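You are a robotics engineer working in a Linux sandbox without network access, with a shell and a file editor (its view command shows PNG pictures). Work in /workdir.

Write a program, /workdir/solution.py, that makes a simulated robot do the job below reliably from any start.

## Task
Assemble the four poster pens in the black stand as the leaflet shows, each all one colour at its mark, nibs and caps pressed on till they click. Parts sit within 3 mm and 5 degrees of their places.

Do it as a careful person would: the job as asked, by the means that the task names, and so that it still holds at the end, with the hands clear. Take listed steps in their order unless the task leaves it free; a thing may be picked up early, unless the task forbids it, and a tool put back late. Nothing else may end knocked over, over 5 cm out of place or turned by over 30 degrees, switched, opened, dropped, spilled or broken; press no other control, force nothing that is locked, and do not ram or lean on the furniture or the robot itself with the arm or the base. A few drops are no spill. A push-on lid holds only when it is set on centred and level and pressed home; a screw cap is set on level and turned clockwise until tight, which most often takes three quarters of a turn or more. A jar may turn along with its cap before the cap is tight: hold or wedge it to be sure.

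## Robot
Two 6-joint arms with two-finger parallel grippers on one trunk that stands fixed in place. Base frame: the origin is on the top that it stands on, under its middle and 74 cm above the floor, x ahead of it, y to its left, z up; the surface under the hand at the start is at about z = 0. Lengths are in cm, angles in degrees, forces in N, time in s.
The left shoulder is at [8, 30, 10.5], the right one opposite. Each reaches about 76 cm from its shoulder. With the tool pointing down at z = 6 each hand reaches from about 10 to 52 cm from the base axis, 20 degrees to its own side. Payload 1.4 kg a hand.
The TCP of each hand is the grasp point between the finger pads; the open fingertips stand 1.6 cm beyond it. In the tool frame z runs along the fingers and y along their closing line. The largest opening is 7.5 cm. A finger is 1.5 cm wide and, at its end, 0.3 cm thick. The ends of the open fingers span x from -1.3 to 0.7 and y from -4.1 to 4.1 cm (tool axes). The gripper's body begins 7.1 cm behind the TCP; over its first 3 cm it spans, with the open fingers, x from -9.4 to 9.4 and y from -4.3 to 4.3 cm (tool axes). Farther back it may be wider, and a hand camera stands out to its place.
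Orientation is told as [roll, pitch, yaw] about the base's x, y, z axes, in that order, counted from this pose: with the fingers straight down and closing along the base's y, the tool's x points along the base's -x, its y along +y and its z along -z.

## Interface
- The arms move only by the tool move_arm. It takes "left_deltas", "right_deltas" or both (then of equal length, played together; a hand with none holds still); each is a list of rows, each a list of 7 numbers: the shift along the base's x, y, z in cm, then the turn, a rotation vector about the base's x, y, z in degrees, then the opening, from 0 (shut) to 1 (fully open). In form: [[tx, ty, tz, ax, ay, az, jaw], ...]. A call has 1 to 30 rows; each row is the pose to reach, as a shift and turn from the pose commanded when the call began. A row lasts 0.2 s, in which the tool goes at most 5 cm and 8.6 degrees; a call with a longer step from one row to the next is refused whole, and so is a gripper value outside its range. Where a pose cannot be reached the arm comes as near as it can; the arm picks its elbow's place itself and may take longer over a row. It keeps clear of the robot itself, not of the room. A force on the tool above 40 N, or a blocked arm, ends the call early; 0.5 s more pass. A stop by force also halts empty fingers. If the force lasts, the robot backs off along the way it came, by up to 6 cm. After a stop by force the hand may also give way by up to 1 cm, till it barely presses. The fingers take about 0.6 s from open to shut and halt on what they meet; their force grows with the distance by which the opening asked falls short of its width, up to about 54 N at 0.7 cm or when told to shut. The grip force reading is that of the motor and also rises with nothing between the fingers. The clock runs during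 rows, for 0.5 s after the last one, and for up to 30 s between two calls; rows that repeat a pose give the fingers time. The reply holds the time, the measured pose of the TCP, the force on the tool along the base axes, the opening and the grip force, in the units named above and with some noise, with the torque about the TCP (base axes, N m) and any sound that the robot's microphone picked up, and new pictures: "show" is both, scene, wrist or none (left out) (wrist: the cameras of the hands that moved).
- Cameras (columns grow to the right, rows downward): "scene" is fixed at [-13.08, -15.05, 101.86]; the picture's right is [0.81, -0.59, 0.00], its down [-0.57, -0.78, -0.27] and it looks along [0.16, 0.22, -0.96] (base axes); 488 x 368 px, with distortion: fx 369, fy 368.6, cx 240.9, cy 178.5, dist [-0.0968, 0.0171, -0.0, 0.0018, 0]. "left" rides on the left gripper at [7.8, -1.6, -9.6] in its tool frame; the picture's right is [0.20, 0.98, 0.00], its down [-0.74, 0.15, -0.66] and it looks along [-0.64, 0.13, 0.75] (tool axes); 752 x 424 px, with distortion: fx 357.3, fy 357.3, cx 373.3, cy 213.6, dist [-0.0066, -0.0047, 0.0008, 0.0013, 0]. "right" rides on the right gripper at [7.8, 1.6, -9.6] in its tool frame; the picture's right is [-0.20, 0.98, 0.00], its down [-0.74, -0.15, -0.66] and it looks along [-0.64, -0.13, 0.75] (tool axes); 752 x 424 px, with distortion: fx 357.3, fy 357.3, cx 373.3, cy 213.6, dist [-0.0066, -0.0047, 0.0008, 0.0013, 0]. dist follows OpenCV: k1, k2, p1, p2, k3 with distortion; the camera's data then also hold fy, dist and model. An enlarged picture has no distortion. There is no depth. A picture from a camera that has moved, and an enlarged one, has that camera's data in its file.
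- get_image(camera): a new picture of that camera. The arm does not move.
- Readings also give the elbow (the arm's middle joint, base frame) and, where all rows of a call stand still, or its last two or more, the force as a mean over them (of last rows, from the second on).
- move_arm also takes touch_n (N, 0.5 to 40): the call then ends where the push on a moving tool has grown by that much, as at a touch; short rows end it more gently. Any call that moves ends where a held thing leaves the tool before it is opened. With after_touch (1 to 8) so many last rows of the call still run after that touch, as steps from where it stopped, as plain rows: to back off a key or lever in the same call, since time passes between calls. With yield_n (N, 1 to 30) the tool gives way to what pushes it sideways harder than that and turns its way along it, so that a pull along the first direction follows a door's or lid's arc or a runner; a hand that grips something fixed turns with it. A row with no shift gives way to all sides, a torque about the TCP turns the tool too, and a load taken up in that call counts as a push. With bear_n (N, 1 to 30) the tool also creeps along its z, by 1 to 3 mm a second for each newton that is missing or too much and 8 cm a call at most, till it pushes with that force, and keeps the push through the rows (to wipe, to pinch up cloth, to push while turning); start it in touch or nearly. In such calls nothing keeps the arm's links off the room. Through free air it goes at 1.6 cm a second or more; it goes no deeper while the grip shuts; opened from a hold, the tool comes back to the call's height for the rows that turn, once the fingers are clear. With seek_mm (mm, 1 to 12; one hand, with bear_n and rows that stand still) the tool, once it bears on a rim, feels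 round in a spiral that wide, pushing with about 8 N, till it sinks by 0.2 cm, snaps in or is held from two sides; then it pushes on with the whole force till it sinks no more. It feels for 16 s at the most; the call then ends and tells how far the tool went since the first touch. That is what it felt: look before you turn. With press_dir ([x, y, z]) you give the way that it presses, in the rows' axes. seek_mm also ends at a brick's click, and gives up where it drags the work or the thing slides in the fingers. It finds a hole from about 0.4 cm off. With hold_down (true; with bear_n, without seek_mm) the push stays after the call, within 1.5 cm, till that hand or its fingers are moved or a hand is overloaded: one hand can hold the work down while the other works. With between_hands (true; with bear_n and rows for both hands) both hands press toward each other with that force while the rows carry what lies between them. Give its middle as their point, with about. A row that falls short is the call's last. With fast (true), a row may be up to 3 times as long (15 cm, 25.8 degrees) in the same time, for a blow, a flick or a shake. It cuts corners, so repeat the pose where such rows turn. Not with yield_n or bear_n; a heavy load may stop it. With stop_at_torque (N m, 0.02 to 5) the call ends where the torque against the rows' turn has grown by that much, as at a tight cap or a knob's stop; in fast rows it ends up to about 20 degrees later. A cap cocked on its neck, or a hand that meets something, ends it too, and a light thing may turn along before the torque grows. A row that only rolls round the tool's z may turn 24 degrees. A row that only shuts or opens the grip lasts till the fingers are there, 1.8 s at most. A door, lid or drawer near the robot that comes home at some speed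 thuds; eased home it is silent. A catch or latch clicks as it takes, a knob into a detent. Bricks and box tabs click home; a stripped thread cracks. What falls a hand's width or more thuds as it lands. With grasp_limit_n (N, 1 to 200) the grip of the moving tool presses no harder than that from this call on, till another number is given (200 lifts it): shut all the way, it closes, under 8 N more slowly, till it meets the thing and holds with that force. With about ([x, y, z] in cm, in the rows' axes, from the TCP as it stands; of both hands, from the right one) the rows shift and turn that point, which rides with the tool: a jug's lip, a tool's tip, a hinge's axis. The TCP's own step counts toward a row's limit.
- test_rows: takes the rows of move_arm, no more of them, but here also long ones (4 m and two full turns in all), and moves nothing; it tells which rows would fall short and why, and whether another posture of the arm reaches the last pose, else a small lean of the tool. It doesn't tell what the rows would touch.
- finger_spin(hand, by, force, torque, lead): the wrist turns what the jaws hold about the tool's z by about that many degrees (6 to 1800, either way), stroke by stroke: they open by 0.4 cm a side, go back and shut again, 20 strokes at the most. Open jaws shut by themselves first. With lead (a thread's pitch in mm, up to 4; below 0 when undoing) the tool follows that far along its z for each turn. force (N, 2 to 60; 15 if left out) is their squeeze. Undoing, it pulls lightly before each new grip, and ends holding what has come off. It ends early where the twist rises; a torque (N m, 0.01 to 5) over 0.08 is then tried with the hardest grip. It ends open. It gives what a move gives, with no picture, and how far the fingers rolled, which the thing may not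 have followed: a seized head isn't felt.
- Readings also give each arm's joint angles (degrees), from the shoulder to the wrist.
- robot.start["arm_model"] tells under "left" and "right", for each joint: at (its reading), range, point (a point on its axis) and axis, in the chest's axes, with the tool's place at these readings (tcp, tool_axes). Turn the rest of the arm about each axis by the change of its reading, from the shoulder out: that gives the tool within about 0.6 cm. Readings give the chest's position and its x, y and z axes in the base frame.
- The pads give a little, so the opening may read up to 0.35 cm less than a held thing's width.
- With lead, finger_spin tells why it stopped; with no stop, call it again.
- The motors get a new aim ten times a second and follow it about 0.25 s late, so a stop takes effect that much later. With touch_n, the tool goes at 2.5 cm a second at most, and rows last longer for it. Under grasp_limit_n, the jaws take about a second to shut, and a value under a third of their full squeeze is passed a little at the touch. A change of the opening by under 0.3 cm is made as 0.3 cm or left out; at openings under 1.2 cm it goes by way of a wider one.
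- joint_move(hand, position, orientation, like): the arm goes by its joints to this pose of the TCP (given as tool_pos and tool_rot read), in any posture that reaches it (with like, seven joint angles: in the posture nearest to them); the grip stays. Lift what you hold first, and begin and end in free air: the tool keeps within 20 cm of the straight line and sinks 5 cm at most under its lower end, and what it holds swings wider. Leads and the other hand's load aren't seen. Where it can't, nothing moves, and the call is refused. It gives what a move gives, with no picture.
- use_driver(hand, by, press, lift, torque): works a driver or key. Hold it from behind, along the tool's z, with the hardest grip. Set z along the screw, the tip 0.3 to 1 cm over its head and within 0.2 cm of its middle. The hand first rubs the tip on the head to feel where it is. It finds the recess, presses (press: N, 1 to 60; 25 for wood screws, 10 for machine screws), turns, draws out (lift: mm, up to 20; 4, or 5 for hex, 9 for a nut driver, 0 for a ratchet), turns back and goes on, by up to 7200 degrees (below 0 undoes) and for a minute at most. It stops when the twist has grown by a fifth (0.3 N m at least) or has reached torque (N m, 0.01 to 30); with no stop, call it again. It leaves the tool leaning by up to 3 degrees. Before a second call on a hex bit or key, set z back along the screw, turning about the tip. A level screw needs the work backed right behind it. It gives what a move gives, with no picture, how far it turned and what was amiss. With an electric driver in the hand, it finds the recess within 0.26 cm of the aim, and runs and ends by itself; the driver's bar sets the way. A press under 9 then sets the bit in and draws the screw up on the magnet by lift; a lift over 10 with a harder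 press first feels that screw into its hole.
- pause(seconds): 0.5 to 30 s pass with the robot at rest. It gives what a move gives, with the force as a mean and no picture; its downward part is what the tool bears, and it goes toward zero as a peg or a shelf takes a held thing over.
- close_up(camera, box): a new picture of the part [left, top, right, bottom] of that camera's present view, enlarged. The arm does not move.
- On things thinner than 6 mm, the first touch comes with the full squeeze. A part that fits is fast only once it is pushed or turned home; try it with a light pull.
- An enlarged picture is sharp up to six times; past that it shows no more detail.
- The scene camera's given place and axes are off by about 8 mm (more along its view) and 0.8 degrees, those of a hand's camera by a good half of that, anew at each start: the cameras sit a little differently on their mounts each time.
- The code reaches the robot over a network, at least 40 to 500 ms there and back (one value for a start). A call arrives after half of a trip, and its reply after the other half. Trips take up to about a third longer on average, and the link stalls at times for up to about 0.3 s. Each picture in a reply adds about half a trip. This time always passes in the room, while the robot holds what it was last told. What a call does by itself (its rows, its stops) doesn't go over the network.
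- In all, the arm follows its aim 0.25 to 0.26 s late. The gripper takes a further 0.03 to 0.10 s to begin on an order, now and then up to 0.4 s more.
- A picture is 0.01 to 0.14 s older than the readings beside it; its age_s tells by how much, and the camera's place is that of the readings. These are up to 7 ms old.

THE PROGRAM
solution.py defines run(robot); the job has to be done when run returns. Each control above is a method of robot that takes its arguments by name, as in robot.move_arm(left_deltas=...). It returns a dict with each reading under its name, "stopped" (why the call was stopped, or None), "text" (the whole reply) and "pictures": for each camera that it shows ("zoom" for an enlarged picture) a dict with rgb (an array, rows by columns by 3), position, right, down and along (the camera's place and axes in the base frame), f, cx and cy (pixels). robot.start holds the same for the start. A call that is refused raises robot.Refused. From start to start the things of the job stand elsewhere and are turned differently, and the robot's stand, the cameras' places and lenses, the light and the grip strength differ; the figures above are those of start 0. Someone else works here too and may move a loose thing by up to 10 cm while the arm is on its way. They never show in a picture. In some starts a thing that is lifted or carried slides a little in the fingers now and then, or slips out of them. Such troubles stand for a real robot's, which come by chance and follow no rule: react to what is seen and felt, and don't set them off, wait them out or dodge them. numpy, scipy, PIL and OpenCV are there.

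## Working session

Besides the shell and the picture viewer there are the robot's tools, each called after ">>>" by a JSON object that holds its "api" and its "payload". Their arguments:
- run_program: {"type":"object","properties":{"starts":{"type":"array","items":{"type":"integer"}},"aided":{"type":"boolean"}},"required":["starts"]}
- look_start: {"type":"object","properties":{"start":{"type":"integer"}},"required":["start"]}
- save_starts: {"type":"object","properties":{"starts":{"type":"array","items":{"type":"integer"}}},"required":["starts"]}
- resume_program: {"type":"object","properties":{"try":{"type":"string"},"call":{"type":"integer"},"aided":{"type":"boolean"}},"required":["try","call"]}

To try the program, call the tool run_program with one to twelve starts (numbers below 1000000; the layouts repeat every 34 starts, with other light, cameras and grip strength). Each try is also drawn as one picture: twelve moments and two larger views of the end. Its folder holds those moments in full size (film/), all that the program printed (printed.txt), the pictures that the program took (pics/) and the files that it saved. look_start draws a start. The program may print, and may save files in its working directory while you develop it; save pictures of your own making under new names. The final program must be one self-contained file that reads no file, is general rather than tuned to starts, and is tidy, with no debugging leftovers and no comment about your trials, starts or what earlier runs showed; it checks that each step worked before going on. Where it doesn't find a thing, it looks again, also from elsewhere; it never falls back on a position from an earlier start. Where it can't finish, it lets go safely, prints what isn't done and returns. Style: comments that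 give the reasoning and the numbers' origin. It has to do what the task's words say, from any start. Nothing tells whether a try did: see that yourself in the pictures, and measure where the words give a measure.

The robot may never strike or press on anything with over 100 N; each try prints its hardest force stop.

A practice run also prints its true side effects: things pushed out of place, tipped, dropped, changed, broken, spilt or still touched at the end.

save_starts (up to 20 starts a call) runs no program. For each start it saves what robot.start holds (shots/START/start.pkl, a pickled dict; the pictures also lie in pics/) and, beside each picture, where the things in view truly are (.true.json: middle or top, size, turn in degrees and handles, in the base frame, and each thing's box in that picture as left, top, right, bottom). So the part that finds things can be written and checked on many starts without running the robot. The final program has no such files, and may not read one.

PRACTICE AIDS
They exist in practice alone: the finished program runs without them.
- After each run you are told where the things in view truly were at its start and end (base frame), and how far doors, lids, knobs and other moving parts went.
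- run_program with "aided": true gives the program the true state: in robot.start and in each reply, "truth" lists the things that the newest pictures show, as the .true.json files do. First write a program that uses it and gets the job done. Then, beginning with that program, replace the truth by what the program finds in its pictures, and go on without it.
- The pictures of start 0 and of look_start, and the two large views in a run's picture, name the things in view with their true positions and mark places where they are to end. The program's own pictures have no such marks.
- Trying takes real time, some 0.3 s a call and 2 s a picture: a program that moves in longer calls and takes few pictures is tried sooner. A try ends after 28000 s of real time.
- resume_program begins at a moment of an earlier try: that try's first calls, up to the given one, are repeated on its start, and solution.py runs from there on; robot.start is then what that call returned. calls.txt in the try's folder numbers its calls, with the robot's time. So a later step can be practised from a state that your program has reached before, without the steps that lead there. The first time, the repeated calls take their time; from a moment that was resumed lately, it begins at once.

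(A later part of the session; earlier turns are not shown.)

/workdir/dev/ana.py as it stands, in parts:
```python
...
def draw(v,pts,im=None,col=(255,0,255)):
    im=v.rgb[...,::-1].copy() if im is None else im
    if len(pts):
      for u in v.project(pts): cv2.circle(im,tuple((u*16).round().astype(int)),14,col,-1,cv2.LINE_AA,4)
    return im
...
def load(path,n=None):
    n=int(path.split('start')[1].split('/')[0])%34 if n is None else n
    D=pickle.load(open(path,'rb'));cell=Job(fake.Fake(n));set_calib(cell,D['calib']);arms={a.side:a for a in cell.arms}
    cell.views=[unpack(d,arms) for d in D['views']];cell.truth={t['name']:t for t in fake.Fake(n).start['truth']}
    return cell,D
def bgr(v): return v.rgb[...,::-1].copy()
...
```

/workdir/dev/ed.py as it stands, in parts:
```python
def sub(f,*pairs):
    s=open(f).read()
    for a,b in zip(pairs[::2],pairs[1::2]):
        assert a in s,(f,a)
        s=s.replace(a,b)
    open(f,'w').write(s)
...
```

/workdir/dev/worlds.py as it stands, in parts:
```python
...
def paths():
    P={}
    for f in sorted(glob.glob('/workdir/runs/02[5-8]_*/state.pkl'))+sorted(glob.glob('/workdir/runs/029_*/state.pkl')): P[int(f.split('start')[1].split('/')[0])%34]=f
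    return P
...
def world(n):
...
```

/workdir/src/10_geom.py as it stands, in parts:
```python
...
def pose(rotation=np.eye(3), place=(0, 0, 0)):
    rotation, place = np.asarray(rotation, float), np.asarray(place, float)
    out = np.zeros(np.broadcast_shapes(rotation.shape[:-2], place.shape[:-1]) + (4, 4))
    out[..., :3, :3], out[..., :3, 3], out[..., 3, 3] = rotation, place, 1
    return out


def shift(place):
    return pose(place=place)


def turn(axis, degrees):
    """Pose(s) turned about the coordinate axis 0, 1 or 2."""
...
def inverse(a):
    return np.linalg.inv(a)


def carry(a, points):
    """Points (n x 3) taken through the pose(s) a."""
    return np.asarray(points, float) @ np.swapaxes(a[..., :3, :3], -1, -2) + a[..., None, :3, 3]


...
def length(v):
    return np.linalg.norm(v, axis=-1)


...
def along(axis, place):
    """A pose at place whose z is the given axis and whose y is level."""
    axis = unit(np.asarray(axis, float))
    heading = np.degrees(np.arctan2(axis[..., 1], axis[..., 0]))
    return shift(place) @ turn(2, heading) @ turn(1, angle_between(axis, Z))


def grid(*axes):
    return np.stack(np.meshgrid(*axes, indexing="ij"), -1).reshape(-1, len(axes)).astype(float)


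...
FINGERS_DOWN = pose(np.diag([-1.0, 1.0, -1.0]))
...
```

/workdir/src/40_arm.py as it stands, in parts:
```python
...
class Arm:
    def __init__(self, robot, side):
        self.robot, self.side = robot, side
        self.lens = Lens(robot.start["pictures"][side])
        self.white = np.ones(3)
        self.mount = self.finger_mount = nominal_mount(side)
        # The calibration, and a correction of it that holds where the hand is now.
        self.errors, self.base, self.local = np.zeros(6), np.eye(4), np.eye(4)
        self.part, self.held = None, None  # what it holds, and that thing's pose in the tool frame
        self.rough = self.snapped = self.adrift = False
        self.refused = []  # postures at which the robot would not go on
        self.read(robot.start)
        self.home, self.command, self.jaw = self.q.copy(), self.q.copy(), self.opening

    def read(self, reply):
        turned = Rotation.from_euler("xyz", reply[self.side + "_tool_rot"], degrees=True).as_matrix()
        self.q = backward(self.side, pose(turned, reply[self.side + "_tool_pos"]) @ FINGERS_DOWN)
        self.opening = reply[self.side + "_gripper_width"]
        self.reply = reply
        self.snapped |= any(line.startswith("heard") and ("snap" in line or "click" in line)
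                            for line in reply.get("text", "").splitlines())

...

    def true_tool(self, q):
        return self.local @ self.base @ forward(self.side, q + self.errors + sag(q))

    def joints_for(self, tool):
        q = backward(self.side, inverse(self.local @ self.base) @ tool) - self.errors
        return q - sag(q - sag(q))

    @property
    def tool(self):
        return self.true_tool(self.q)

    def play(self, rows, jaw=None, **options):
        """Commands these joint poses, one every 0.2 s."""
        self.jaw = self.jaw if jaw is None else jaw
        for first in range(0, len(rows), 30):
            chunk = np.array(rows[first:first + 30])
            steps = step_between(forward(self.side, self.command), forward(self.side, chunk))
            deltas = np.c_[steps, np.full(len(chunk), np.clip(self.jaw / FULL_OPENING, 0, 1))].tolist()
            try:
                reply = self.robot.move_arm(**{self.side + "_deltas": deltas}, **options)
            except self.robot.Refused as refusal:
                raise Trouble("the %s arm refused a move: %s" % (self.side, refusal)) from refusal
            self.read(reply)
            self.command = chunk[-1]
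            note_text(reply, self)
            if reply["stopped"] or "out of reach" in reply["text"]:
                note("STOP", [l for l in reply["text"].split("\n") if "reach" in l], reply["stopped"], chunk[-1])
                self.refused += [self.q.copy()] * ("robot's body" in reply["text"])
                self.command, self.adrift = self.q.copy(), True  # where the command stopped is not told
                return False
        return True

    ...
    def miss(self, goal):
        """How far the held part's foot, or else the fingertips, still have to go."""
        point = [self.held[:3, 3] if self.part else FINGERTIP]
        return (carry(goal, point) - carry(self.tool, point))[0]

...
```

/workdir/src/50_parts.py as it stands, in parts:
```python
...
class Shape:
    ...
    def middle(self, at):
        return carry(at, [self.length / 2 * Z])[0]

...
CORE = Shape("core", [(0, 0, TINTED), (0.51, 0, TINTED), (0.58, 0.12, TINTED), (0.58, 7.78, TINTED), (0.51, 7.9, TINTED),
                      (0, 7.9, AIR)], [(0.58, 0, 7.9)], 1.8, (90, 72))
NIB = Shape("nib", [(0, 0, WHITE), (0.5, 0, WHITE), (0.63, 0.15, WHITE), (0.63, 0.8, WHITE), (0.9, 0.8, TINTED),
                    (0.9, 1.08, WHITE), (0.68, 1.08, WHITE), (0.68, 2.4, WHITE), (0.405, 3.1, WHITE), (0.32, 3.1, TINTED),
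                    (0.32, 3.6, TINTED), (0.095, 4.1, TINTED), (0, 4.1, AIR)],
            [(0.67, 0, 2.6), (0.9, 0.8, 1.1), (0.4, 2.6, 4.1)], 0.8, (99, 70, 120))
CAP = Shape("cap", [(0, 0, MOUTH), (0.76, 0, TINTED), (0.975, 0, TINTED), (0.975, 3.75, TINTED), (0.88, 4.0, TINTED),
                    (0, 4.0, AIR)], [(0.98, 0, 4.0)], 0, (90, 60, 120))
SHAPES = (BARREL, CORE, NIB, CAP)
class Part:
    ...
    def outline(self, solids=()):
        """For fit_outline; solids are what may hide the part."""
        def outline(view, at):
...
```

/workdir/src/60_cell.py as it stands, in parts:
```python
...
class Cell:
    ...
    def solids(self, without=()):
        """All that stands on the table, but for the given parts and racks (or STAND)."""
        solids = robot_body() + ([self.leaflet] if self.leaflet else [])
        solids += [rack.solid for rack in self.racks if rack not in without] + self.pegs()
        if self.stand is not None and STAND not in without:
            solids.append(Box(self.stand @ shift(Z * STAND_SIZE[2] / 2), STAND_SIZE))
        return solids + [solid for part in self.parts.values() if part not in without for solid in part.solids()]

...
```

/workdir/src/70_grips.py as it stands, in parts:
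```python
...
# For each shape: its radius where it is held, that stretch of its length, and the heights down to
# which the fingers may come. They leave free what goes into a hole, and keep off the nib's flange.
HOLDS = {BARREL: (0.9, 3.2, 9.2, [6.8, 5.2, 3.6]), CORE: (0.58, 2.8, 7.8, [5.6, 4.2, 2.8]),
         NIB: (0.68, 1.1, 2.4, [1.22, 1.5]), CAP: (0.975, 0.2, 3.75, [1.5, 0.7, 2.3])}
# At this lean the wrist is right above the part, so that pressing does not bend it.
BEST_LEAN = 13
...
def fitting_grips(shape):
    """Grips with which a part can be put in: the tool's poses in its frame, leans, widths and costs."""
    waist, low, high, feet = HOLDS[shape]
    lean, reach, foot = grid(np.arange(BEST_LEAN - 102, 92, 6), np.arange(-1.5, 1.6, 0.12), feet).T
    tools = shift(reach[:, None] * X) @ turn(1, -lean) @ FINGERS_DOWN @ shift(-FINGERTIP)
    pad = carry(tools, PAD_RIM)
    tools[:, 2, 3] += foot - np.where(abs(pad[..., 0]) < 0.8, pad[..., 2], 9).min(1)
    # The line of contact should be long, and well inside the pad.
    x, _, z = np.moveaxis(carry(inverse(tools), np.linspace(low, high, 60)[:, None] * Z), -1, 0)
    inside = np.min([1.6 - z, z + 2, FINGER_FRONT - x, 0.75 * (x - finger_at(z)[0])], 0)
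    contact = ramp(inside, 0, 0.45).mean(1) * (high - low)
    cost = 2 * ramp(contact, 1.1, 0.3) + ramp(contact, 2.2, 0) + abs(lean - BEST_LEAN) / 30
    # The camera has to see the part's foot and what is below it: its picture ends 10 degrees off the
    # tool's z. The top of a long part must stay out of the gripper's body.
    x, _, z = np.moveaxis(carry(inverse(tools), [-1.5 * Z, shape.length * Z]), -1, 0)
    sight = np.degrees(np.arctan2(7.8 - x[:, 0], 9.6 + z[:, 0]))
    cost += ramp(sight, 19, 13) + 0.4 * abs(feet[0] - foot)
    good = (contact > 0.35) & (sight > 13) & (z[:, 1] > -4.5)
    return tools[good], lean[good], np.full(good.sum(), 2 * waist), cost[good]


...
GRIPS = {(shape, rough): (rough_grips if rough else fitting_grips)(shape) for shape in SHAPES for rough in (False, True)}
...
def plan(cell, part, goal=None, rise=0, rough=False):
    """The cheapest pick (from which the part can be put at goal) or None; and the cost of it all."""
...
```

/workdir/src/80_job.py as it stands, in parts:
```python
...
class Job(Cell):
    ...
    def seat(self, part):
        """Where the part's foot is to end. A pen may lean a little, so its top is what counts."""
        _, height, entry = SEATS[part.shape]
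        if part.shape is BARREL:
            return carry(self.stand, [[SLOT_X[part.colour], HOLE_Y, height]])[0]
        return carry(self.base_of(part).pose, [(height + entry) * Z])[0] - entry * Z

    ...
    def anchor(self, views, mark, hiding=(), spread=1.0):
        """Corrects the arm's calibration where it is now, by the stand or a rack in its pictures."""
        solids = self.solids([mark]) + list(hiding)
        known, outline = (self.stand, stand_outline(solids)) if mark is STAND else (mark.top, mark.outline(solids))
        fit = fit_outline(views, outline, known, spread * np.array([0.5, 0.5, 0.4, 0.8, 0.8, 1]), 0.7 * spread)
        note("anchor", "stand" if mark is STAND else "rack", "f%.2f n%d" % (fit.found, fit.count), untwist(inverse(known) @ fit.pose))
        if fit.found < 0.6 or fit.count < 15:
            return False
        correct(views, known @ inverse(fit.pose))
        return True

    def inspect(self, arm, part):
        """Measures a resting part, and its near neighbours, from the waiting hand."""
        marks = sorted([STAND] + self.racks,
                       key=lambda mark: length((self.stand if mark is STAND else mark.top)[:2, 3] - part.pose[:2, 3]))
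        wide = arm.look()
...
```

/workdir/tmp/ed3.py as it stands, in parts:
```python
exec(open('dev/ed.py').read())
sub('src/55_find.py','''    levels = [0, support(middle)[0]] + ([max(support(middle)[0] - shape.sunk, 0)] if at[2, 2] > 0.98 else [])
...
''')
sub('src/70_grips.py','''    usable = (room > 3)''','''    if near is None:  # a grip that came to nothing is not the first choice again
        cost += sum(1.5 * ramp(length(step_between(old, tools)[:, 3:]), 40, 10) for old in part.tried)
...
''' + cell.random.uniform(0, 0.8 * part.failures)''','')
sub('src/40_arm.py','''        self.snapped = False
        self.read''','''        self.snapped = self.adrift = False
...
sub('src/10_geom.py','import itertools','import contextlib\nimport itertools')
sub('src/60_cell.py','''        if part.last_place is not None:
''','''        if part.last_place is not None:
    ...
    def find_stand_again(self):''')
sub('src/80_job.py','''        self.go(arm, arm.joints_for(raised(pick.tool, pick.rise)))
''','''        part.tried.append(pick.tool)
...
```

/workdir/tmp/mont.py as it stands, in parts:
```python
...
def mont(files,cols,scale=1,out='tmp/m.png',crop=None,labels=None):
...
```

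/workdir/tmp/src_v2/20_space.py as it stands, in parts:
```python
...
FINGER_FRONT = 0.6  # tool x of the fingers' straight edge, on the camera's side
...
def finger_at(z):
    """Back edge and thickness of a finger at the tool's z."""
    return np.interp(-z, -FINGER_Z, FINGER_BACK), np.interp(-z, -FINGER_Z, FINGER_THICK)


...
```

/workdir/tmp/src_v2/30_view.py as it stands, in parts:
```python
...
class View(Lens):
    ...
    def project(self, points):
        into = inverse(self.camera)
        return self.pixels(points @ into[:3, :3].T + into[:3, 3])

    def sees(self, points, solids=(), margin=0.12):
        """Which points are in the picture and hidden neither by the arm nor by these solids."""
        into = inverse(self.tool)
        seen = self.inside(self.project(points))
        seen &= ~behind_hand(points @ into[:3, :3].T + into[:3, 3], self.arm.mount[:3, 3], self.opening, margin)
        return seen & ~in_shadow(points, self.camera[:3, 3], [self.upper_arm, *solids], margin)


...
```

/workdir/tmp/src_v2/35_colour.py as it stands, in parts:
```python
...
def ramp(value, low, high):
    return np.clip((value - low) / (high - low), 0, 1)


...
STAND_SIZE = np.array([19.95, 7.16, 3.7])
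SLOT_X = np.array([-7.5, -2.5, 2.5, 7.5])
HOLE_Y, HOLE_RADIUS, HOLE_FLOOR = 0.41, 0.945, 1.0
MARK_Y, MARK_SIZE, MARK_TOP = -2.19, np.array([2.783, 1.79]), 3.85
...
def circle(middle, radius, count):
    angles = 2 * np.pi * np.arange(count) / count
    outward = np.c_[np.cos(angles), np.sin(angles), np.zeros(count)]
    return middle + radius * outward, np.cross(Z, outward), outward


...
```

```bash
cd /workdir && ls shots | head -40 | tr '\n' ' '; ls shots/3 shots/3/pics; cat tmp/p5.py; cat tmp/p8.py; cat tmp/p3.py; cat dev/shots.py; cat dev/ana.py | head -70
```

```text
0 1 10 11 12 13 14 15 16 17 18 19 2 20 21 22 23 24 25 26 27 28 29 3 30 31 32 33 4 5 6 7 8 9 shots/3:
pics
start.pkl

shots/3/pics:
000_left.json
000_left.png
000_left.true.json
000_right.json
000_right.png
000_right.true.json
000_scene.json
000_scene.png
000_scene.true.json
exec(open('/workdir/dev/worlds.py').read())
C=dict(rn=(NIB,0),yn=(NIB,1),gn=(NIB,2),bn=(NIB,3),rc=(CAP,0),yc=(CAP,1),gc=(CAP,2),bc=(CAP,3))
for t in sys.argv[1:]:
    n,k=t.split(':');cell=world(int(n));part=cell.parts[C[k]];mid=part.shape.middle(part.pose)
    for q in cell.parts.values():
        if q.shape in (BARREL,CORE) or (part.shape is CAP and q.shape is NIB): q.pose=shift(cell.seat(q));q.fitted=True
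    hd=np.degrees(np.arctan2(part.pose[1,2],part.pose[0,2]))
    tr=cell.truth.get(COLOURS[part.colour]+' '+nm[part.shape.name],{'centre':[0]})
    print(t,mid.round(2),np.array(tr['centre']),'hd %d tilt %d low %.2f'%(hd,angle_between(part.pose[:3,2],Z),part.shape.hull(part.pose)[:,2].min()),'wall %.2f'%min(s.distance(part.shape.hull(part.pose)).min() for s in cell.solids([part])))
    for arm in cell.arms:
        grips,leans,costs=GRIPS[part.shape];waist=HOLDS[part.shape][0]
        spin, number = grid(np.arange(0,360,6), np.arange(len(grips))).astype(int).T
        tools = along(part.pose[:3, 2], part.pose[:3, 3]) @ turn(2, spin) @ grips[number]
        tips = carry(tools, [[-0.65, 0, 1.6], [FINGER_FRONT, 0, 1.6]])[..., 2].min(1)
        top = part.shape.hull(part.pose)[:, 2].max();rise = np.maximum(top - tips + 1.5, part.shape.sunk + 1.3)
        room = np.minimum(joint_room(arm.joints_for(tools)), joint_room(arm.joints_for(raised(tools, rise))))
        a=(abs(tools[:, 2, 1]) < 0.23) & (tools[:, 2, 2] < -0.3);b=a&(tips>.05);c=b&(room>3)
        print('  ',arm.side,a.sum(),b.sum(),c.sum(),'leans',sorted(set(leans[number[c]].astype(int).tolist())),end=' ')
        if c.any():
            sp=cell.space(arm,2*waist+.7,[part],other_at=parked(cell.other(arm).side));q=arm.joints_for(tools[c])
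            g=sp.gaps(q,False);g2=sp.gaps(q,True);print('body things %.1f barred %.1f both %.1f'%(*g.max(0),g.min(1).max()),'tips %.2f'%g2.min(1).max(),end=' ');k=g.min(1).argmax();H=sp.hand[sp.hand[:,2]<-1.5];(hc,hr),(ac,ar)=arm_balls(arm.true_links(q[k]),H);D=np.array([s.distance(hc)-hr for s in sp.solids]+[hc[:,2]-hr]);i,j=np.unravel_index(D.argmin(),D.shape);print('lean',leans[number[c]][k],'solid',sp.solids[i].middle.round(0) if i<len(sp.solids) else 'table',H[j].round(1),D.min().round(1))
        else: print()
exec(open('/workdir/dev/worlds.py').read())
C=dict(rn=(NIB,0),yn=(NIB,1),gn=(NIB,2),bn=(NIB,3),rc=(CAP,0),yc=(CAP,1),gc=(CAP,2),bc=(CAP,3),ro=(CORE,0))
class Stop(Exception): pass
for t in sys.argv[1:]:
    n,k=t.split(':');cell=world(int(n));part=cell.parts[C[k]];t0=time.process_time()
    for q in cell.parts.values():
        if SHAPES.index(q.shape)<SHAPES.index(part.shape): q.pose=shift(cell.seat(q));q.fitted=True
    pk=cell.choose(part);arm=pk.arm;arm.q=arm.joints_for(raised(pk.tool,pk.rise));arm.part=part;arm.held=pk.held;arm.opening=pk.width-.1;arm.rough=pk.rough;part.pose=None;n0=len(LOG)
    def go(a,goal):
        w=cell.space(a,a.opening).path(a.q,goal,cell.random);print(t,pk.arm.side,pk.rough,pk.lean,'|',[l.split()[-4-l.endswith(']')*0] if 0 else l.split('cost')[1].split()[1] if 'cost' in l else '-' for l in LOG[n0:-1]],LOG[-1][9:],'way',w and len(w),'%ds'%(time.process_time()-t0));raise Stop
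    cell.go=go
    try: cell.put_down(arm)
    except Stop: pass
    except Trouble as e: print(t,e)
exec(open('/workdir/dev/worlds.py').read())
def d(pk,c): return '-' if pk is None else '%s%d %.1f/%.1f'%(pk.arm.side[0],pk.lean,pk.cost,c)
for n in map(int,sys.argv[1:]):
    cell=world(n);t=time.process_time();row=[]
    for shape in SHAPES:
        left=[cell.parts[shape,c] for c in range(4)];worst=0
        for p in sorted(left,key=lambda p:p.pose[2,2]<.9):
            pk,tot=plan(cell,p,*cell.way_in(p))
            if tot>7.5 or (pk and pk.cost>5):
                row.append('%s%s[%d]:%s R:%s'%(p.name[0],shape.name[:3],angle_between(p.pose[:3,2],Z),d(pk,tot),d(*plan(cell,p,rough=True)).split('/')[0]))
            p.pose=shift(cell.seat(p));p.fitted=True
    print(n,'%ds'%(time.process_time()-t),' | '.join(row),flush=True)
exec(open('/workdir/dev/ana.py').read())
r=sys.argv[1];p=glob.glob('/workdir/runs/%03d_*/state.pkl'%int(r))[0] if r.isdigit() else r
sel=None
if len(sys.argv)>2:
    sel=[]
    for t in sys.argv[2].split(','):
        a=t.split('-');sel+=range(int(a[0]),int(a[-1])+1)
n=len(sel) if sel else 99
shots(p,sel,*((4,.62) if n>6 else (3,.8) if n>4 else (2,1)))
import glob,sys,time,json
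exec(''.join(open(f).read() for f in sorted(glob.glob('/workdir/src/*.py')))+open('/workdir/dev/common.py').read())
sys.path[:0]=['/workdir/tmp','/workdir/dev']
from mont import mont
import fake
def unpack(d,arms):
    a=arms[d['side']];a.q=d['q'];a.opening=d['opening'];a.white=d['white']
    return View(dict(rgb=cv2.imdecode(d['rgb'],1),f=d['f'][0],fy=d['f'][1],cx=d['centre'][0],cy=d['centre'][1],dist=d['dist']),a)
def draw(v,pts,im=None,col=(255,0,255)):
    im=v.rgb[...,::-1].copy() if im is None else im
    if len(pts):
      for u in v.project(pts): cv2.circle(im,tuple((u*16).round().astype(int)),14,col,-1,cv2.LINE_AA,4)
    return im
def load9(n):
    D=pickle.load(open(f'/workdir/runs/009_start{n}/cal.pkl','rb'));arms={h:Arm(fake.Fake(n),h) for h in SIDES}
    for F in D['fingers']:
        V=[unpack(d,arms) for d in F];V[0].arm.mount=V[0].arm.finger_mount=find_mount(V)[0]
    sight=[];views=[]
    for P,cmd,dq in D['views']:
        V=[unpack(d,arms) for d in P];views+=V;f=find_stand(V[-1]) or find_stand(V[0])
        if f is None: continue
        f=fit_outline(V,stand_outline(),f.pose,[2]*3+[6]*3,0.15);sight.append((V[0],inverse(V[0].camera)@f.pose,f.covariance))
    return D,arms,views,sight
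def load(path,n=None):
    n=int(path.split('start')[1].split('/')[0])%34 if n is None else n
    D=pickle.load(open(path,'rb'));cell=Job(fake.Fake(n));set_calib(cell,D['calib']);arms={a.side:a for a in cell.arms}
    cell.views=[unpack(d,arms) for d in D['views']];cell.truth={t['name']:t for t in fake.Fake(n).start['truth']}
    return cell,D
def bgr(v): return v.rgb[...,::-1].copy()
def fit_params(setg,g,items,its=4,reach=2.5,prior=None,show=True):
    """items: [view, outline factory, pose, prior pose, spread]; per-view poses are free within spread"""
    g=np.array(g,float);n=len(g);g0=g.copy()
    for it in range(its):
        H=np.diag(1/np.array(prior if prior is not None else [1.]*n)**2);b=H@(g0-g);rs=[];fo=[]
        for s in items:
            v,mk,at,pr,sp=s;setg(g);f=fit_outline([v],mk(),at,sp,0.12 if it<2 else .03,pr);at=s[2]=f.pose;fo.append(f.found)
            P,T,O,suits=mk()(v,at)
            if not len(P): continue
            px=v.project(carry(at,P));nn=unit(v.project(carry(at,P+.01*T))-px)[:,::-1]*[1,-1];nn*=np.sign(((v.project(carry(at,P+.01*O))-px)*nn).sum(1))[:,None]
            r=reach*(3 if it<2 else 1);m,w=find_edges(v,px,nn,r,suits);J=[]
            try:
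                for k in range(n):
                    setg(g+1e-6*np.eye(n)[k]);J.append(((v.project(carry(at,mk()(v,at)[0]))-px)*nn).sum(1)/1e-6)
            except ValueError: continue
            for k in range(6): J.append(((v.project(carry(at@twist(1e-4*np.eye(6)[k]),P))-px)*nn).sum(1)/1e-4)
            J=np.array(J).T;w=w/(1+(m/(.3*r))**2)**2/2.25;A=(J.T*w)@J;c=(J.T*w)@m;S=np.diag(1/np.array(sp,float)**2);A[n:,n:]+=S;c[n:]-=S@untwist(inverse(pr)@at)
            K=A[:n,n:]@np.linalg.inv(A[n:,n:]);H=H+A[:n,:n]-K@A[n:,:n];b=b+c[:n]-K@c[n:];rs.append(np.median(abs(m)))
        g=g+np.linalg.solve(H,b)
    setg(g)
    if show: print(len(rs),np.round(g,3).tolist(),'+-',np.round(np.sqrt(np.diag(np.linalg.inv(H))),3).tolist(),'res %.2f found %.2f'%(np.mean(rs),np.mean(fo)))
    return g
def show_fit(v,outline,at,size=320):
    P,T,O,suits=outline(v,at);px=v.project(carry(at,P));nn=unit(v.project(carry(at,P+.01*T))-px)[:,::-1]*[1,-1];nn*=np.sign(((v.project(carry(at,P+.01*O))-px)*nn).sum(1))[:,None]
    m,w=find_edges(v,px,nn,2.0,suits);c=(px.min(0)+px.max(0))/2;r=max(np.ptp(px,axis=0))/2+10;s=size/2/r
    im=cv2.warpAffine(bgr(v),np.c_[s*np.eye(2),size/2-s*c],(size,size),flags=cv2.INTER_CUBIC)
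    for u,mm,ww in zip((px-c)*s+size/2,m,w): cv2.circle(im,tuple((u*16).round().astype(int)),20,(255,255,0) if abs(mm)<1.2 and ww>.15 else (255,0,255) if ww<=.15 else (0,0,0),-1,cv2.LINE_AA,4)
    return im

def shots(path,sel=None,cols=4,scale=.64):
    cell,D=load(path);arms={a.side:a for a in cell.arms};parts={p.name:p for p in cell.parts.values()};out=[]
    for k,(d,local,fits) in enumerate(D['shots']):
        if sel is not None and k not in sel: continue
        arms[d['side']].local=local;v=unpack(d,arms);im=bgr(v)
        for what,name,rel in fits:
            at=v.camera@rel;draw(v,carry(at,parts[name].outline()(v,at)[0]),im,(255,0,255) if what!='target' else (255,255,0))
        cv2.putText(im,'%d %s'%(k,fits[-1][0]),(8,28),0,.9,(0,0,255),2);out.append(cv2.resize(im,(752,424)))
    mont(out,cols,scale,out='/workdir/tmp/a.png')
```

```bash
cd /workdir && cat > tmp/v1.py <<'E'
exec(open('/workdir/dev/worlds.py').read())
P=paths();out=[]
for n,key in ((3,(CAP,0)),(32,(NIB,0)),(27,(NIB,1))):
    cell,D=load(P[n]);p=cell.parts[key];mid=p.shape.middle(p.pose)
    print(n,mid,p.pose[:3,2],[(r.top[:3,3].round(1),r.height,np.degrees(np.arctan2(r.top[1,0],r.top[0,0])).round()) for r in cell.racks],cell.stand[:3,3],cell.leaflet.pose[:3,3],cell.leaflet.half)
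    vs=[v for v in cell.views if v.sees(mid[None],cell.solids([p]))[0]]
    vs.sort(key=lambda v:length(v.camera[:3,3]-mid))
    for v in vs[:3]:
        c=v.project(mid[None])[0];s=length(v.camera[:3,3]-mid)/9
        im=draw(v,carry(p.pose,p.outline()(v,p.pose)[0])[::5])
        out.append(cv2.warpAffine(bgr(v),np.c_[s*np.eye(2),np.array([240,180])-s*c],(480,360),flags=cv2.INTER_CUBIC))
mont(out,3,1,out='/workdir/tmp/a.png')
E
python3 tmp/v1.py
```

```text
3 [19.17  9.76  1.96] [-0.81 -0.03  0.58] [(array([19.2, -1.7,  1.4]), 1.4, np.float64(-90.0)), (array([19. , 45.3,  2.4]), 2.4, np.float64(-90.0))] [20.03 14.46  0.  ] [45.05 22.28 10.81] [15.5  24.12  4.  ]
32 [  9.86 -20.65   0.73] [-0.37 -0.91 -0.18] [(array([17.6, 35.9,  2.4]), 2.4, np.float64(-90.0)), (array([ 17.4, -11.2,   1.4]), 1.4, np.float64(-90.0))] [15.01 11.92  0.  ] [40.33 11.59 10.93] [15.5  23.17  4.  ]
27 [12.84  9.3   0.73] [ 0.18 -0.97 -0.19] [(array([19.2, 55.9,  2.4]), 2.4, np.float64(-91.0)), (array([18.5,  8.4,  1.4]), 1.4, np.float64(-90.0))] [22.14 32.54  0.  ] [42.88 36.83 10.95] [15.5  23.81  4.  ]
```

View /workdir/tmp/a.png

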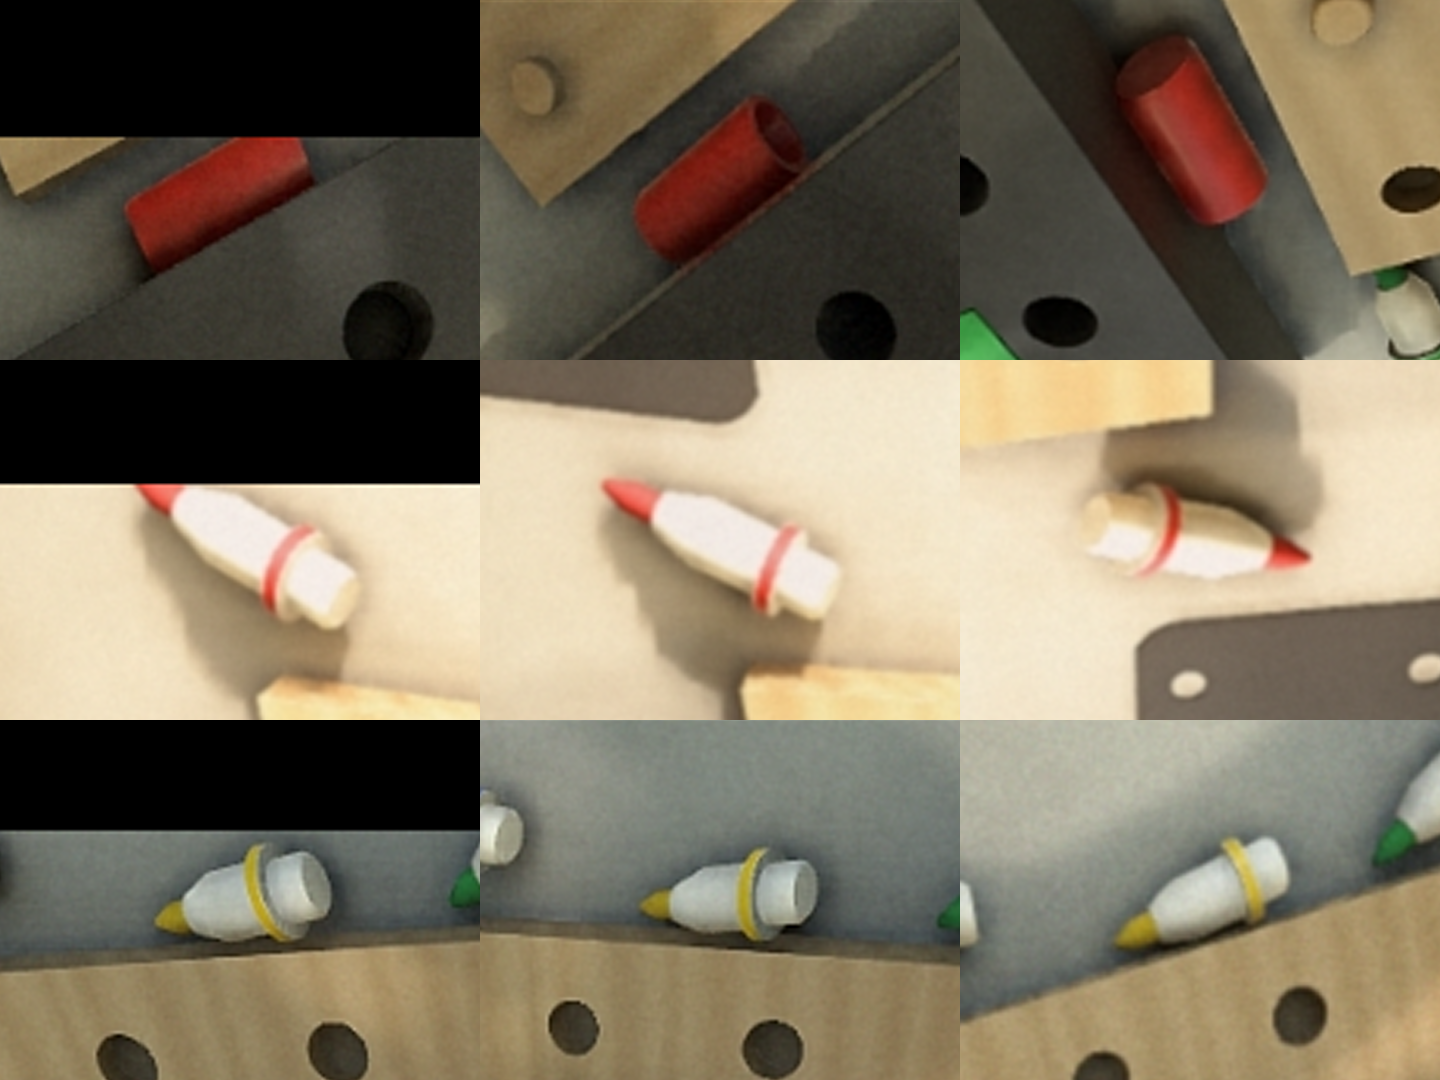

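```bash
cd /workdir && cat > tmp/v2.py <<'E'
exec(open('/workdir/dev/worlds.py').read())
for n,key in ((3,(CAP,0)),(32,(NIB,0))):
    cell=world(n);p=cell.parts[key]
    print(n,p.shape.middle(p.pose),p.pose[:3,2])
    for k,t in cell.truth.items():
        if 'red' in k or 'stand' in k or 'rack' in k or 'holder' in k: print('  ',{a:b for a,b in t.items() if a!='box'})
    print(cell.stand, STAND_SIZE,[r.top[:3,3] for r in cell.racks], SLOT_X,HOLE_Y,MARK_Y)
E
python3 tmp/v2.py; grep -n "RACK_SIZE\|class Rack" -A1 src/45_calib.py src/55_find.py | head -40
```

```text
3 [19.15 10.01  1.96] [-0.81 -0.03  0.58]
   {'name': 'iron pen stand', 'centre': [19.9, 14.6, 1.9], 'size': [20.0, 7.2, 3.8], 'yaw': -177.0, 'tilt': 0, 'foot_top_z': [0.0, 3.8]}
   {'name': 'red pen barrel', 'centre': [21.6, 43.0, 5.2], 'size': [1.8, 1.8, 9.2], 'yaw': -90.0, 'tilt': 0, 'foot_top_z': [0.6, 9.8]}
   {'name': 'red ink core', 'centre': [16.4, 48.0, 4.6], 'size': [1.2, 1.2, 7.9], 'yaw': -90.0, 'tilt': 0, 'foot_top_z': [0.6, 8.5]}
   {'name': 'red pen nib', 'centre': [15.3, -12.2, 0.7], 'size': [1.8, 1.8, 4.1], 'yaw': -121.0, 'tilt': 99, 'foot_top_z': [-0.8, 2.3]}
[[-1.    0.06  0.   20.01]
 [-0.06 -1.    0.   14.71]
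 [ 0.    0.    1.    0.  ]
 [ 0.    0.    0.    1.  ]] [19.95  7.16  3.7 ] [array([19.19, -1.45,  1.4 ]), array([19.  , 45.56,  2.41])] [-7.5 -2.5  2.5  7.5] 0.41 -2.19
32 [ 11.47 -21.01   0.73] [-0.37 -0.91 -0.18]
   {'name': 'iron pen stand', 'centre': [16.5, 11.6, 1.9], 'size': [20.0, 7.2, 3.8], 'yaw': -59.0, 'tilt': 0, 'foot_top_z': [0.0, 3.8]}
   {'name': 'red pen barrel', 'centre': [21.6, 33.0, 5.2], 'size': [1.8, 1.8, 9.2], 'yaw': -90.0, 'tilt': 0, 'foot_top_z': [0.6, 9.8]}
   {'name': 'red ink core', 'centre': [16.4, 38.0, 4.6], 'size': [1.2, 1.2, 7.9], 'yaw': -90.0, 'tilt': 0, 'foot_top_z': [0.6, 8.5]}
   {'name': 'red pen cap', 'centre': [25.2, -2.1, 1.0], 'size': [2.0, 2.0, 4.0], 'yaw': 24.0, 'tilt': 90, 'foot_top_z': [-0.4, 2.4]}
   {'name': 'barrel rack', 'centre': [19.0, 35.5, 1.2], 'size': [19.0, 9.5, 2.4], 'yaw': -90.0, 'tilt': 0, 'foot_top_z': [0.0, 2.4]}
[[ 0.51  0.86  0.   16.61]
 [-0.86  0.51  0.   11.56]
 [ 0.    0.    1.    0.  ]
 [ 0.    0.    0.    1.  ]] [19.95  7.16  3.7 ] [array([19.19, 35.56,  2.39]), array([ 18.98, -11.51,   1.41])] [-7.5 -2.5  2.5  7.5] 0.41 -2.19
src/55_find.py:7:RACK_SIZE, RACK_HEIGHTS = np.array([19.0, 9.5]), (1.4, 2.4)
src/55_find.py-8-ROW_Y, PEG_RADIUS, PEG_HEIGHT = 2.6, 0.65, 0.8  # the low rack has a row of holes and a row of pegs
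--
src/55_find.py:16:class Rack:
src/55_find.py-17-    def __init__(self, top):
--
src/55_find.py:19:        self.solid = Box(top @ shift(-Z * self.height / 2), (*RACK_SIZE, self.height))
src/55_find.py-20-        self.peg_side = 0
--
src/55_find.py:29:        return (abs(carry(inverse(self.top), points)[..., :2]) < RACK_SIZE / 2).all(-1)
src/55_find.py-30-
--
src/55_find.py:33:            points, tangents, outward = rectangle([0, 0, 0], RACK_SIZE, 30)
src/55_find.py-34-            # A side that faces the camera shows its foot as well as its top edge.
--
src/55_find.py:74:        out = (abs(carry(turn(2, -heading), places)[:, :2]) - RACK_SIZE / 2).max(1).reshape(97, 97)
src/55_find.py-75-        inner, border = out < 0, (out > 0.3) & (out < 1.5)
```

```bash
cd /workdir && d=$(ls -d runs/*_start3); echo $d; for x in $d; do ls $x; done; grep -h "red cap" -A1 $(ls -d runs/02*_start3 | tail -1)/log.txt | head -20; cat > tmp/v3.py <<'E'
exec(open('/workdir/dev/worlds.py').read())
P=paths();out=[]
cell,D=load(P[3]);p=cell.parts[CAP,0];mid=p.shape.middle(p.pose)
vs=[v for v in cell.views if v.sees(mid[None],cell.solids([p]))[0]]
vs.sort(key=lambda v:length(v.camera[:3,3]-mid))
for v in vs[:9]:
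    c=v.project(mid[None])[0];s=length(v.camera[:3,3]-mid)/9
    im=draw(v,carry(p.pose,p.outline()(v,p.pose)[0])[::3])
    out.append(cv2.warpAffine(im,np.c_[s*np.eye(2),np.array([200,150])-s*c],(400,300),flags=cv2.INTER_CUBIC));print(v.camera[:3,3])
mont(out,3,1,out='/workdir/tmp/a.png')
E
python3 tmp/v3.py
```

```text
runs/025_start3
calls.txt
film
film.png
log.txt
pics
printed.txt
solution.py
state.pkl
seen #1 red cap m0.80 f0.84 n62 [20.64  9.81  1.22] tilt 54.4
   second 0.26 True
[20.94 13.48 28.18]
[ 5.74  8.67 27.69]
[36.69  0.39 23.7 ]
[ 20.88 -12.58  21.38]
[ 4.15 -7.25 21.29]
[14.09 -7.58 25.79]
[30.49 17.93 29.24]
[ 8.84  8.78 30.88]
[28.16  5.54 31.43]
```

View /workdir/tmp/a.png

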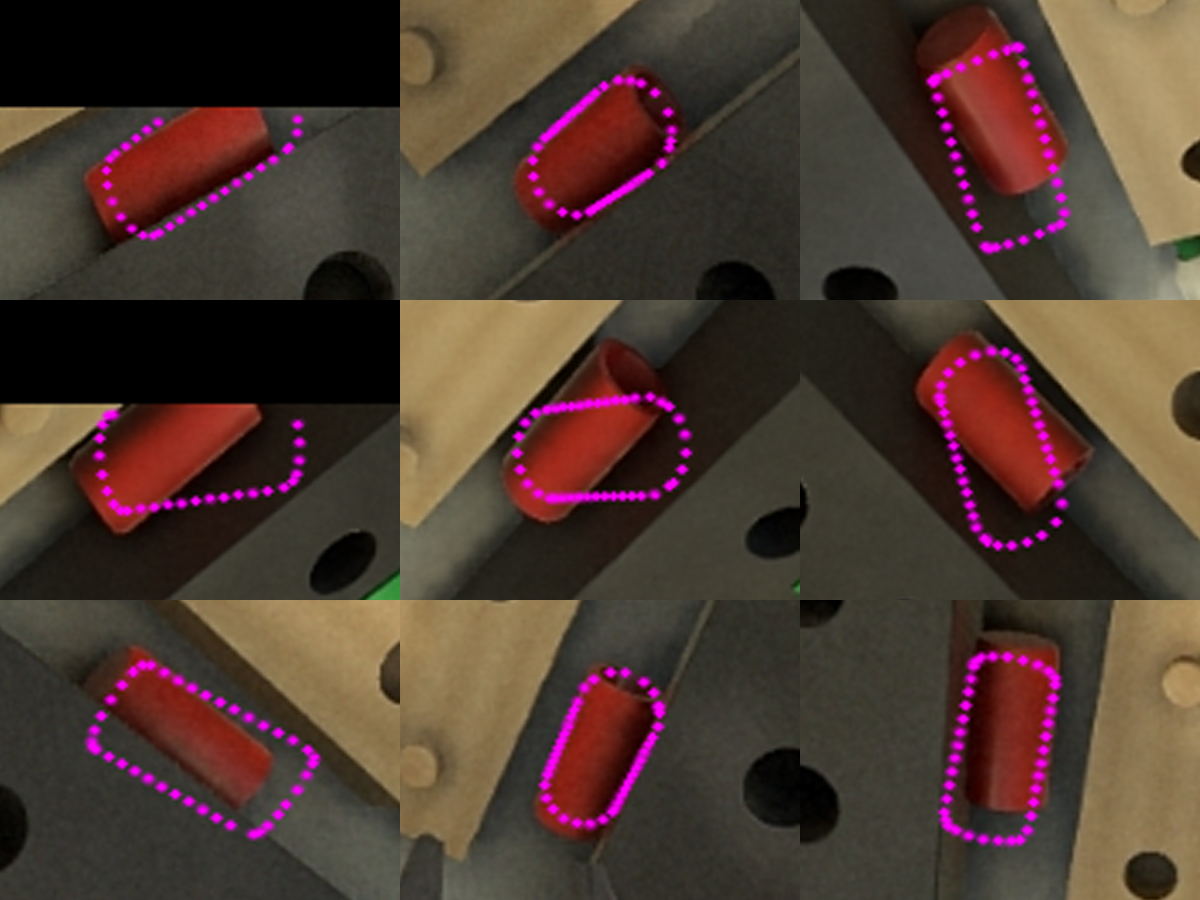

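```bash
cd /workdir && cp -r src tmp/src_v3 && cat > tmp/e1.py <<'E'
exec(open('dev/ed.py').read())
A,G,J,C='src/40_arm.py','src/70_grips.py','src/80_job.py','src/60_cell.py'
sub(A,'''        self.home, self.command, self.jaw = self.q.copy(), self.q.copy(), self.opening
''','''        self.home, self.command, self.jaw, self.tare = self.q.copy(), self.q.copy(), self.opening, self.force
''','''        self.opening = reply[self.side + "_gripper_width"]
''','''        self.opening, self.force = reply[self.side + "_gripper_width"], reply[self.side + "_ft_force"][2]
''','''    def play(self, rows''','''    @property
    def bearing(self):
        """Whether the hand bears down on something; in free air the reading wanders by up to 4 N."""
        return self.force - self.tare > 7

    def play(self, rows''','''            return False
        if self.adrift:''','''            return False
        self.tare = self.force
        if self.adrift:''','''                return True
        return False

    def set_jaw''','''                return True
            if self.bearing and miss[2] < 0:
                break
        return False

    def set_jaw''')
sub(G,'[1.22, 1.5]','[1.4, 1.24]','''    lean, reach, foot = grid(np.arange(BEST_LEAN - 102, 92, 6), np.arange(-1.5, 1.6, 0.12), feet).T
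''','''    lean, reach, rank = grid(np.arange(BEST_LEAN - 102, 92, 6), np.arange(-1.5, 1.6, 0.12), range(len(feet))).T
''','''tools[:, 2, 3] += foot - ''','''tools[:, 2, 3] += np.take(feet, rank.astype(int)) - ''','0.4 * abs(feet[0] - foot)','0.6 * rank',
'''# which the fingers may come. They''','''# which the fingers may come, the best first. They''')
E
python3 tmp/e1.py; cat > tmp/y1.py <<'E'
exec(open('/workdir/dev/worlds.py').read())
C=dict(rn=(NIB,0),yn=(NIB,1),gn=(NIB,2),bn=(NIB,3),rc=(CAP,0),yc=(CAP,1),gc=(CAP,2),bc=(CAP,3),ro=(CORE,0))
def yawed(shape,yaw):
    top = HOLDS[shape][2]
    lean, height, depth = grid(np.r_[-130:-40:10, 50:140:10], np.linspace(0.4, top - 0.4, 5), [1.25, 1.0, 0.7]).T
    tools = shift(height[:, None] * Z) @ turn(0,yaw) @ turn(1, -lean) @ FINGERS_DOWN @ shift(-depth[:, None] * Z)
    zs=np.arange(0,shape.length,.1);pts=np.vstack([circle(z*Z,np.interp(z,shape.z[1:-1],shape.r[1:-1]),16)[0] for z in zs])
    x,y,z=np.moveaxis(carry(inverse(tools),pts),-1,0)
    ins=(z<1.7)&(x<FINGER_FRONT+.2)&(x>finger_at(z)[0]-.2)
    lo,hi=np.where(ins,y,9).min(1),np.where(ins,y,-9).max(1)
    tools=tools@shift(((lo+hi)/2)[:,None]*Y);w=hi-lo
    W=np.array([np.percentile(w[lean==l],75) for l in lean]);k=w<=W
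    return tools[k],lean[k],W[k],(ramp(depth, 0.9, 1.4) + abs(2 * height / top - 1) + abs(abs(lean) - 90) / 60)[k]
for t in sys.argv[1:]:
    n,k=t.split(':');cell=world(int(n));part=cell.parts[C[k]]
    if t=='3:rc': part.pose=along([1,-.05,0],[17.6,9.95,.98])
    for q in cell.parts.values():
        if SHAPES.index(q.shape)<SHAPES.index(part.shape): q.pose=shift(cell.seat(q));q.fitted=True
    keep=GRIPS[part.shape,True];pk,c=plan(cell,part,rough=True);print(t,'now',pk and '%s %d %.1f'%(pk.arm.side,pk.lean,c),end=' | ')
    for yaw in (-60,-40,-20,20,40,60):
        GRIPS[part.shape,True]=yawed(part.shape,yaw);pk,c=plan(cell,part,rough=True);print(yaw,pk and '%s %d w%.1f o%.1f %.1f'%(pk.arm.side[0],pk.lean,pk.width,pk.opening,c),end=' | ',flush=True)
    GRIPS[part.shape,True]=keep;print()
E
python3 tmp/y1.py 3:rc 32:rn 27:yn 11:rn 9:gn 14:rn 26:gn 6:rc
```

```text
3:rc now right -180 3.0 | -60 None | -40 None | -20 None | 20 None | 40 None | 60 None | 
32:rn now None | -60 r -110 w3.6 o4.9 0.9 | -40 r -100 w2.7 o4.0 0.9 | -20 r -110 w2.0 o3.3 2.8 | 20 r -130 w2.0 o2.7 5.2 | 40 r -130 w2.7 o3.4 4.3 | 60 None | 
27:yn now right 180 10.2 | -60 l 120 w3.8 o4.2 5.5 | -40 None | -20 None | 20 None | 40 None | 60 r -90 w3.5 o3.9 4.0 | 
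11:rn now right 180 7.3 | -60 None | -40 None | -20 None | 20 l -80 w2.0 o3.3 7.9 | 40 l -80 w2.7 o4.0 4.7 | 60 None | 
9:gn now left -180 7.0 | -60 None | -40 None | -20 None | 20 None | 40 l 90 w2.9 o3.0 8.4 | 60 None | 
14:rn now right 180 6.3 | -60 r 120 w3.8 o3.9 6.3 | -40 None | -20 None | 20 None | 40 None | 60 l -100 w3.6 o4.1 7.0 | 
26:gn now right 180 6.0 | -60 l -90 w3.5 o4.8 0.8 | -40 l -100 w2.7 o4.0 1.3 | -20 r -100 w2.0 o3.3 4.3 | 20 r 120 w2.0 o3.3 2.5 | 40 r 120 w2.7 o4.0 1.6 | 60 r 100 w3.8 o5.1 1.4 | 
6:rc now right 180 5.6 | -60 None | -40 None | -20 None | 20 None | 40 None | 60 None | 
```

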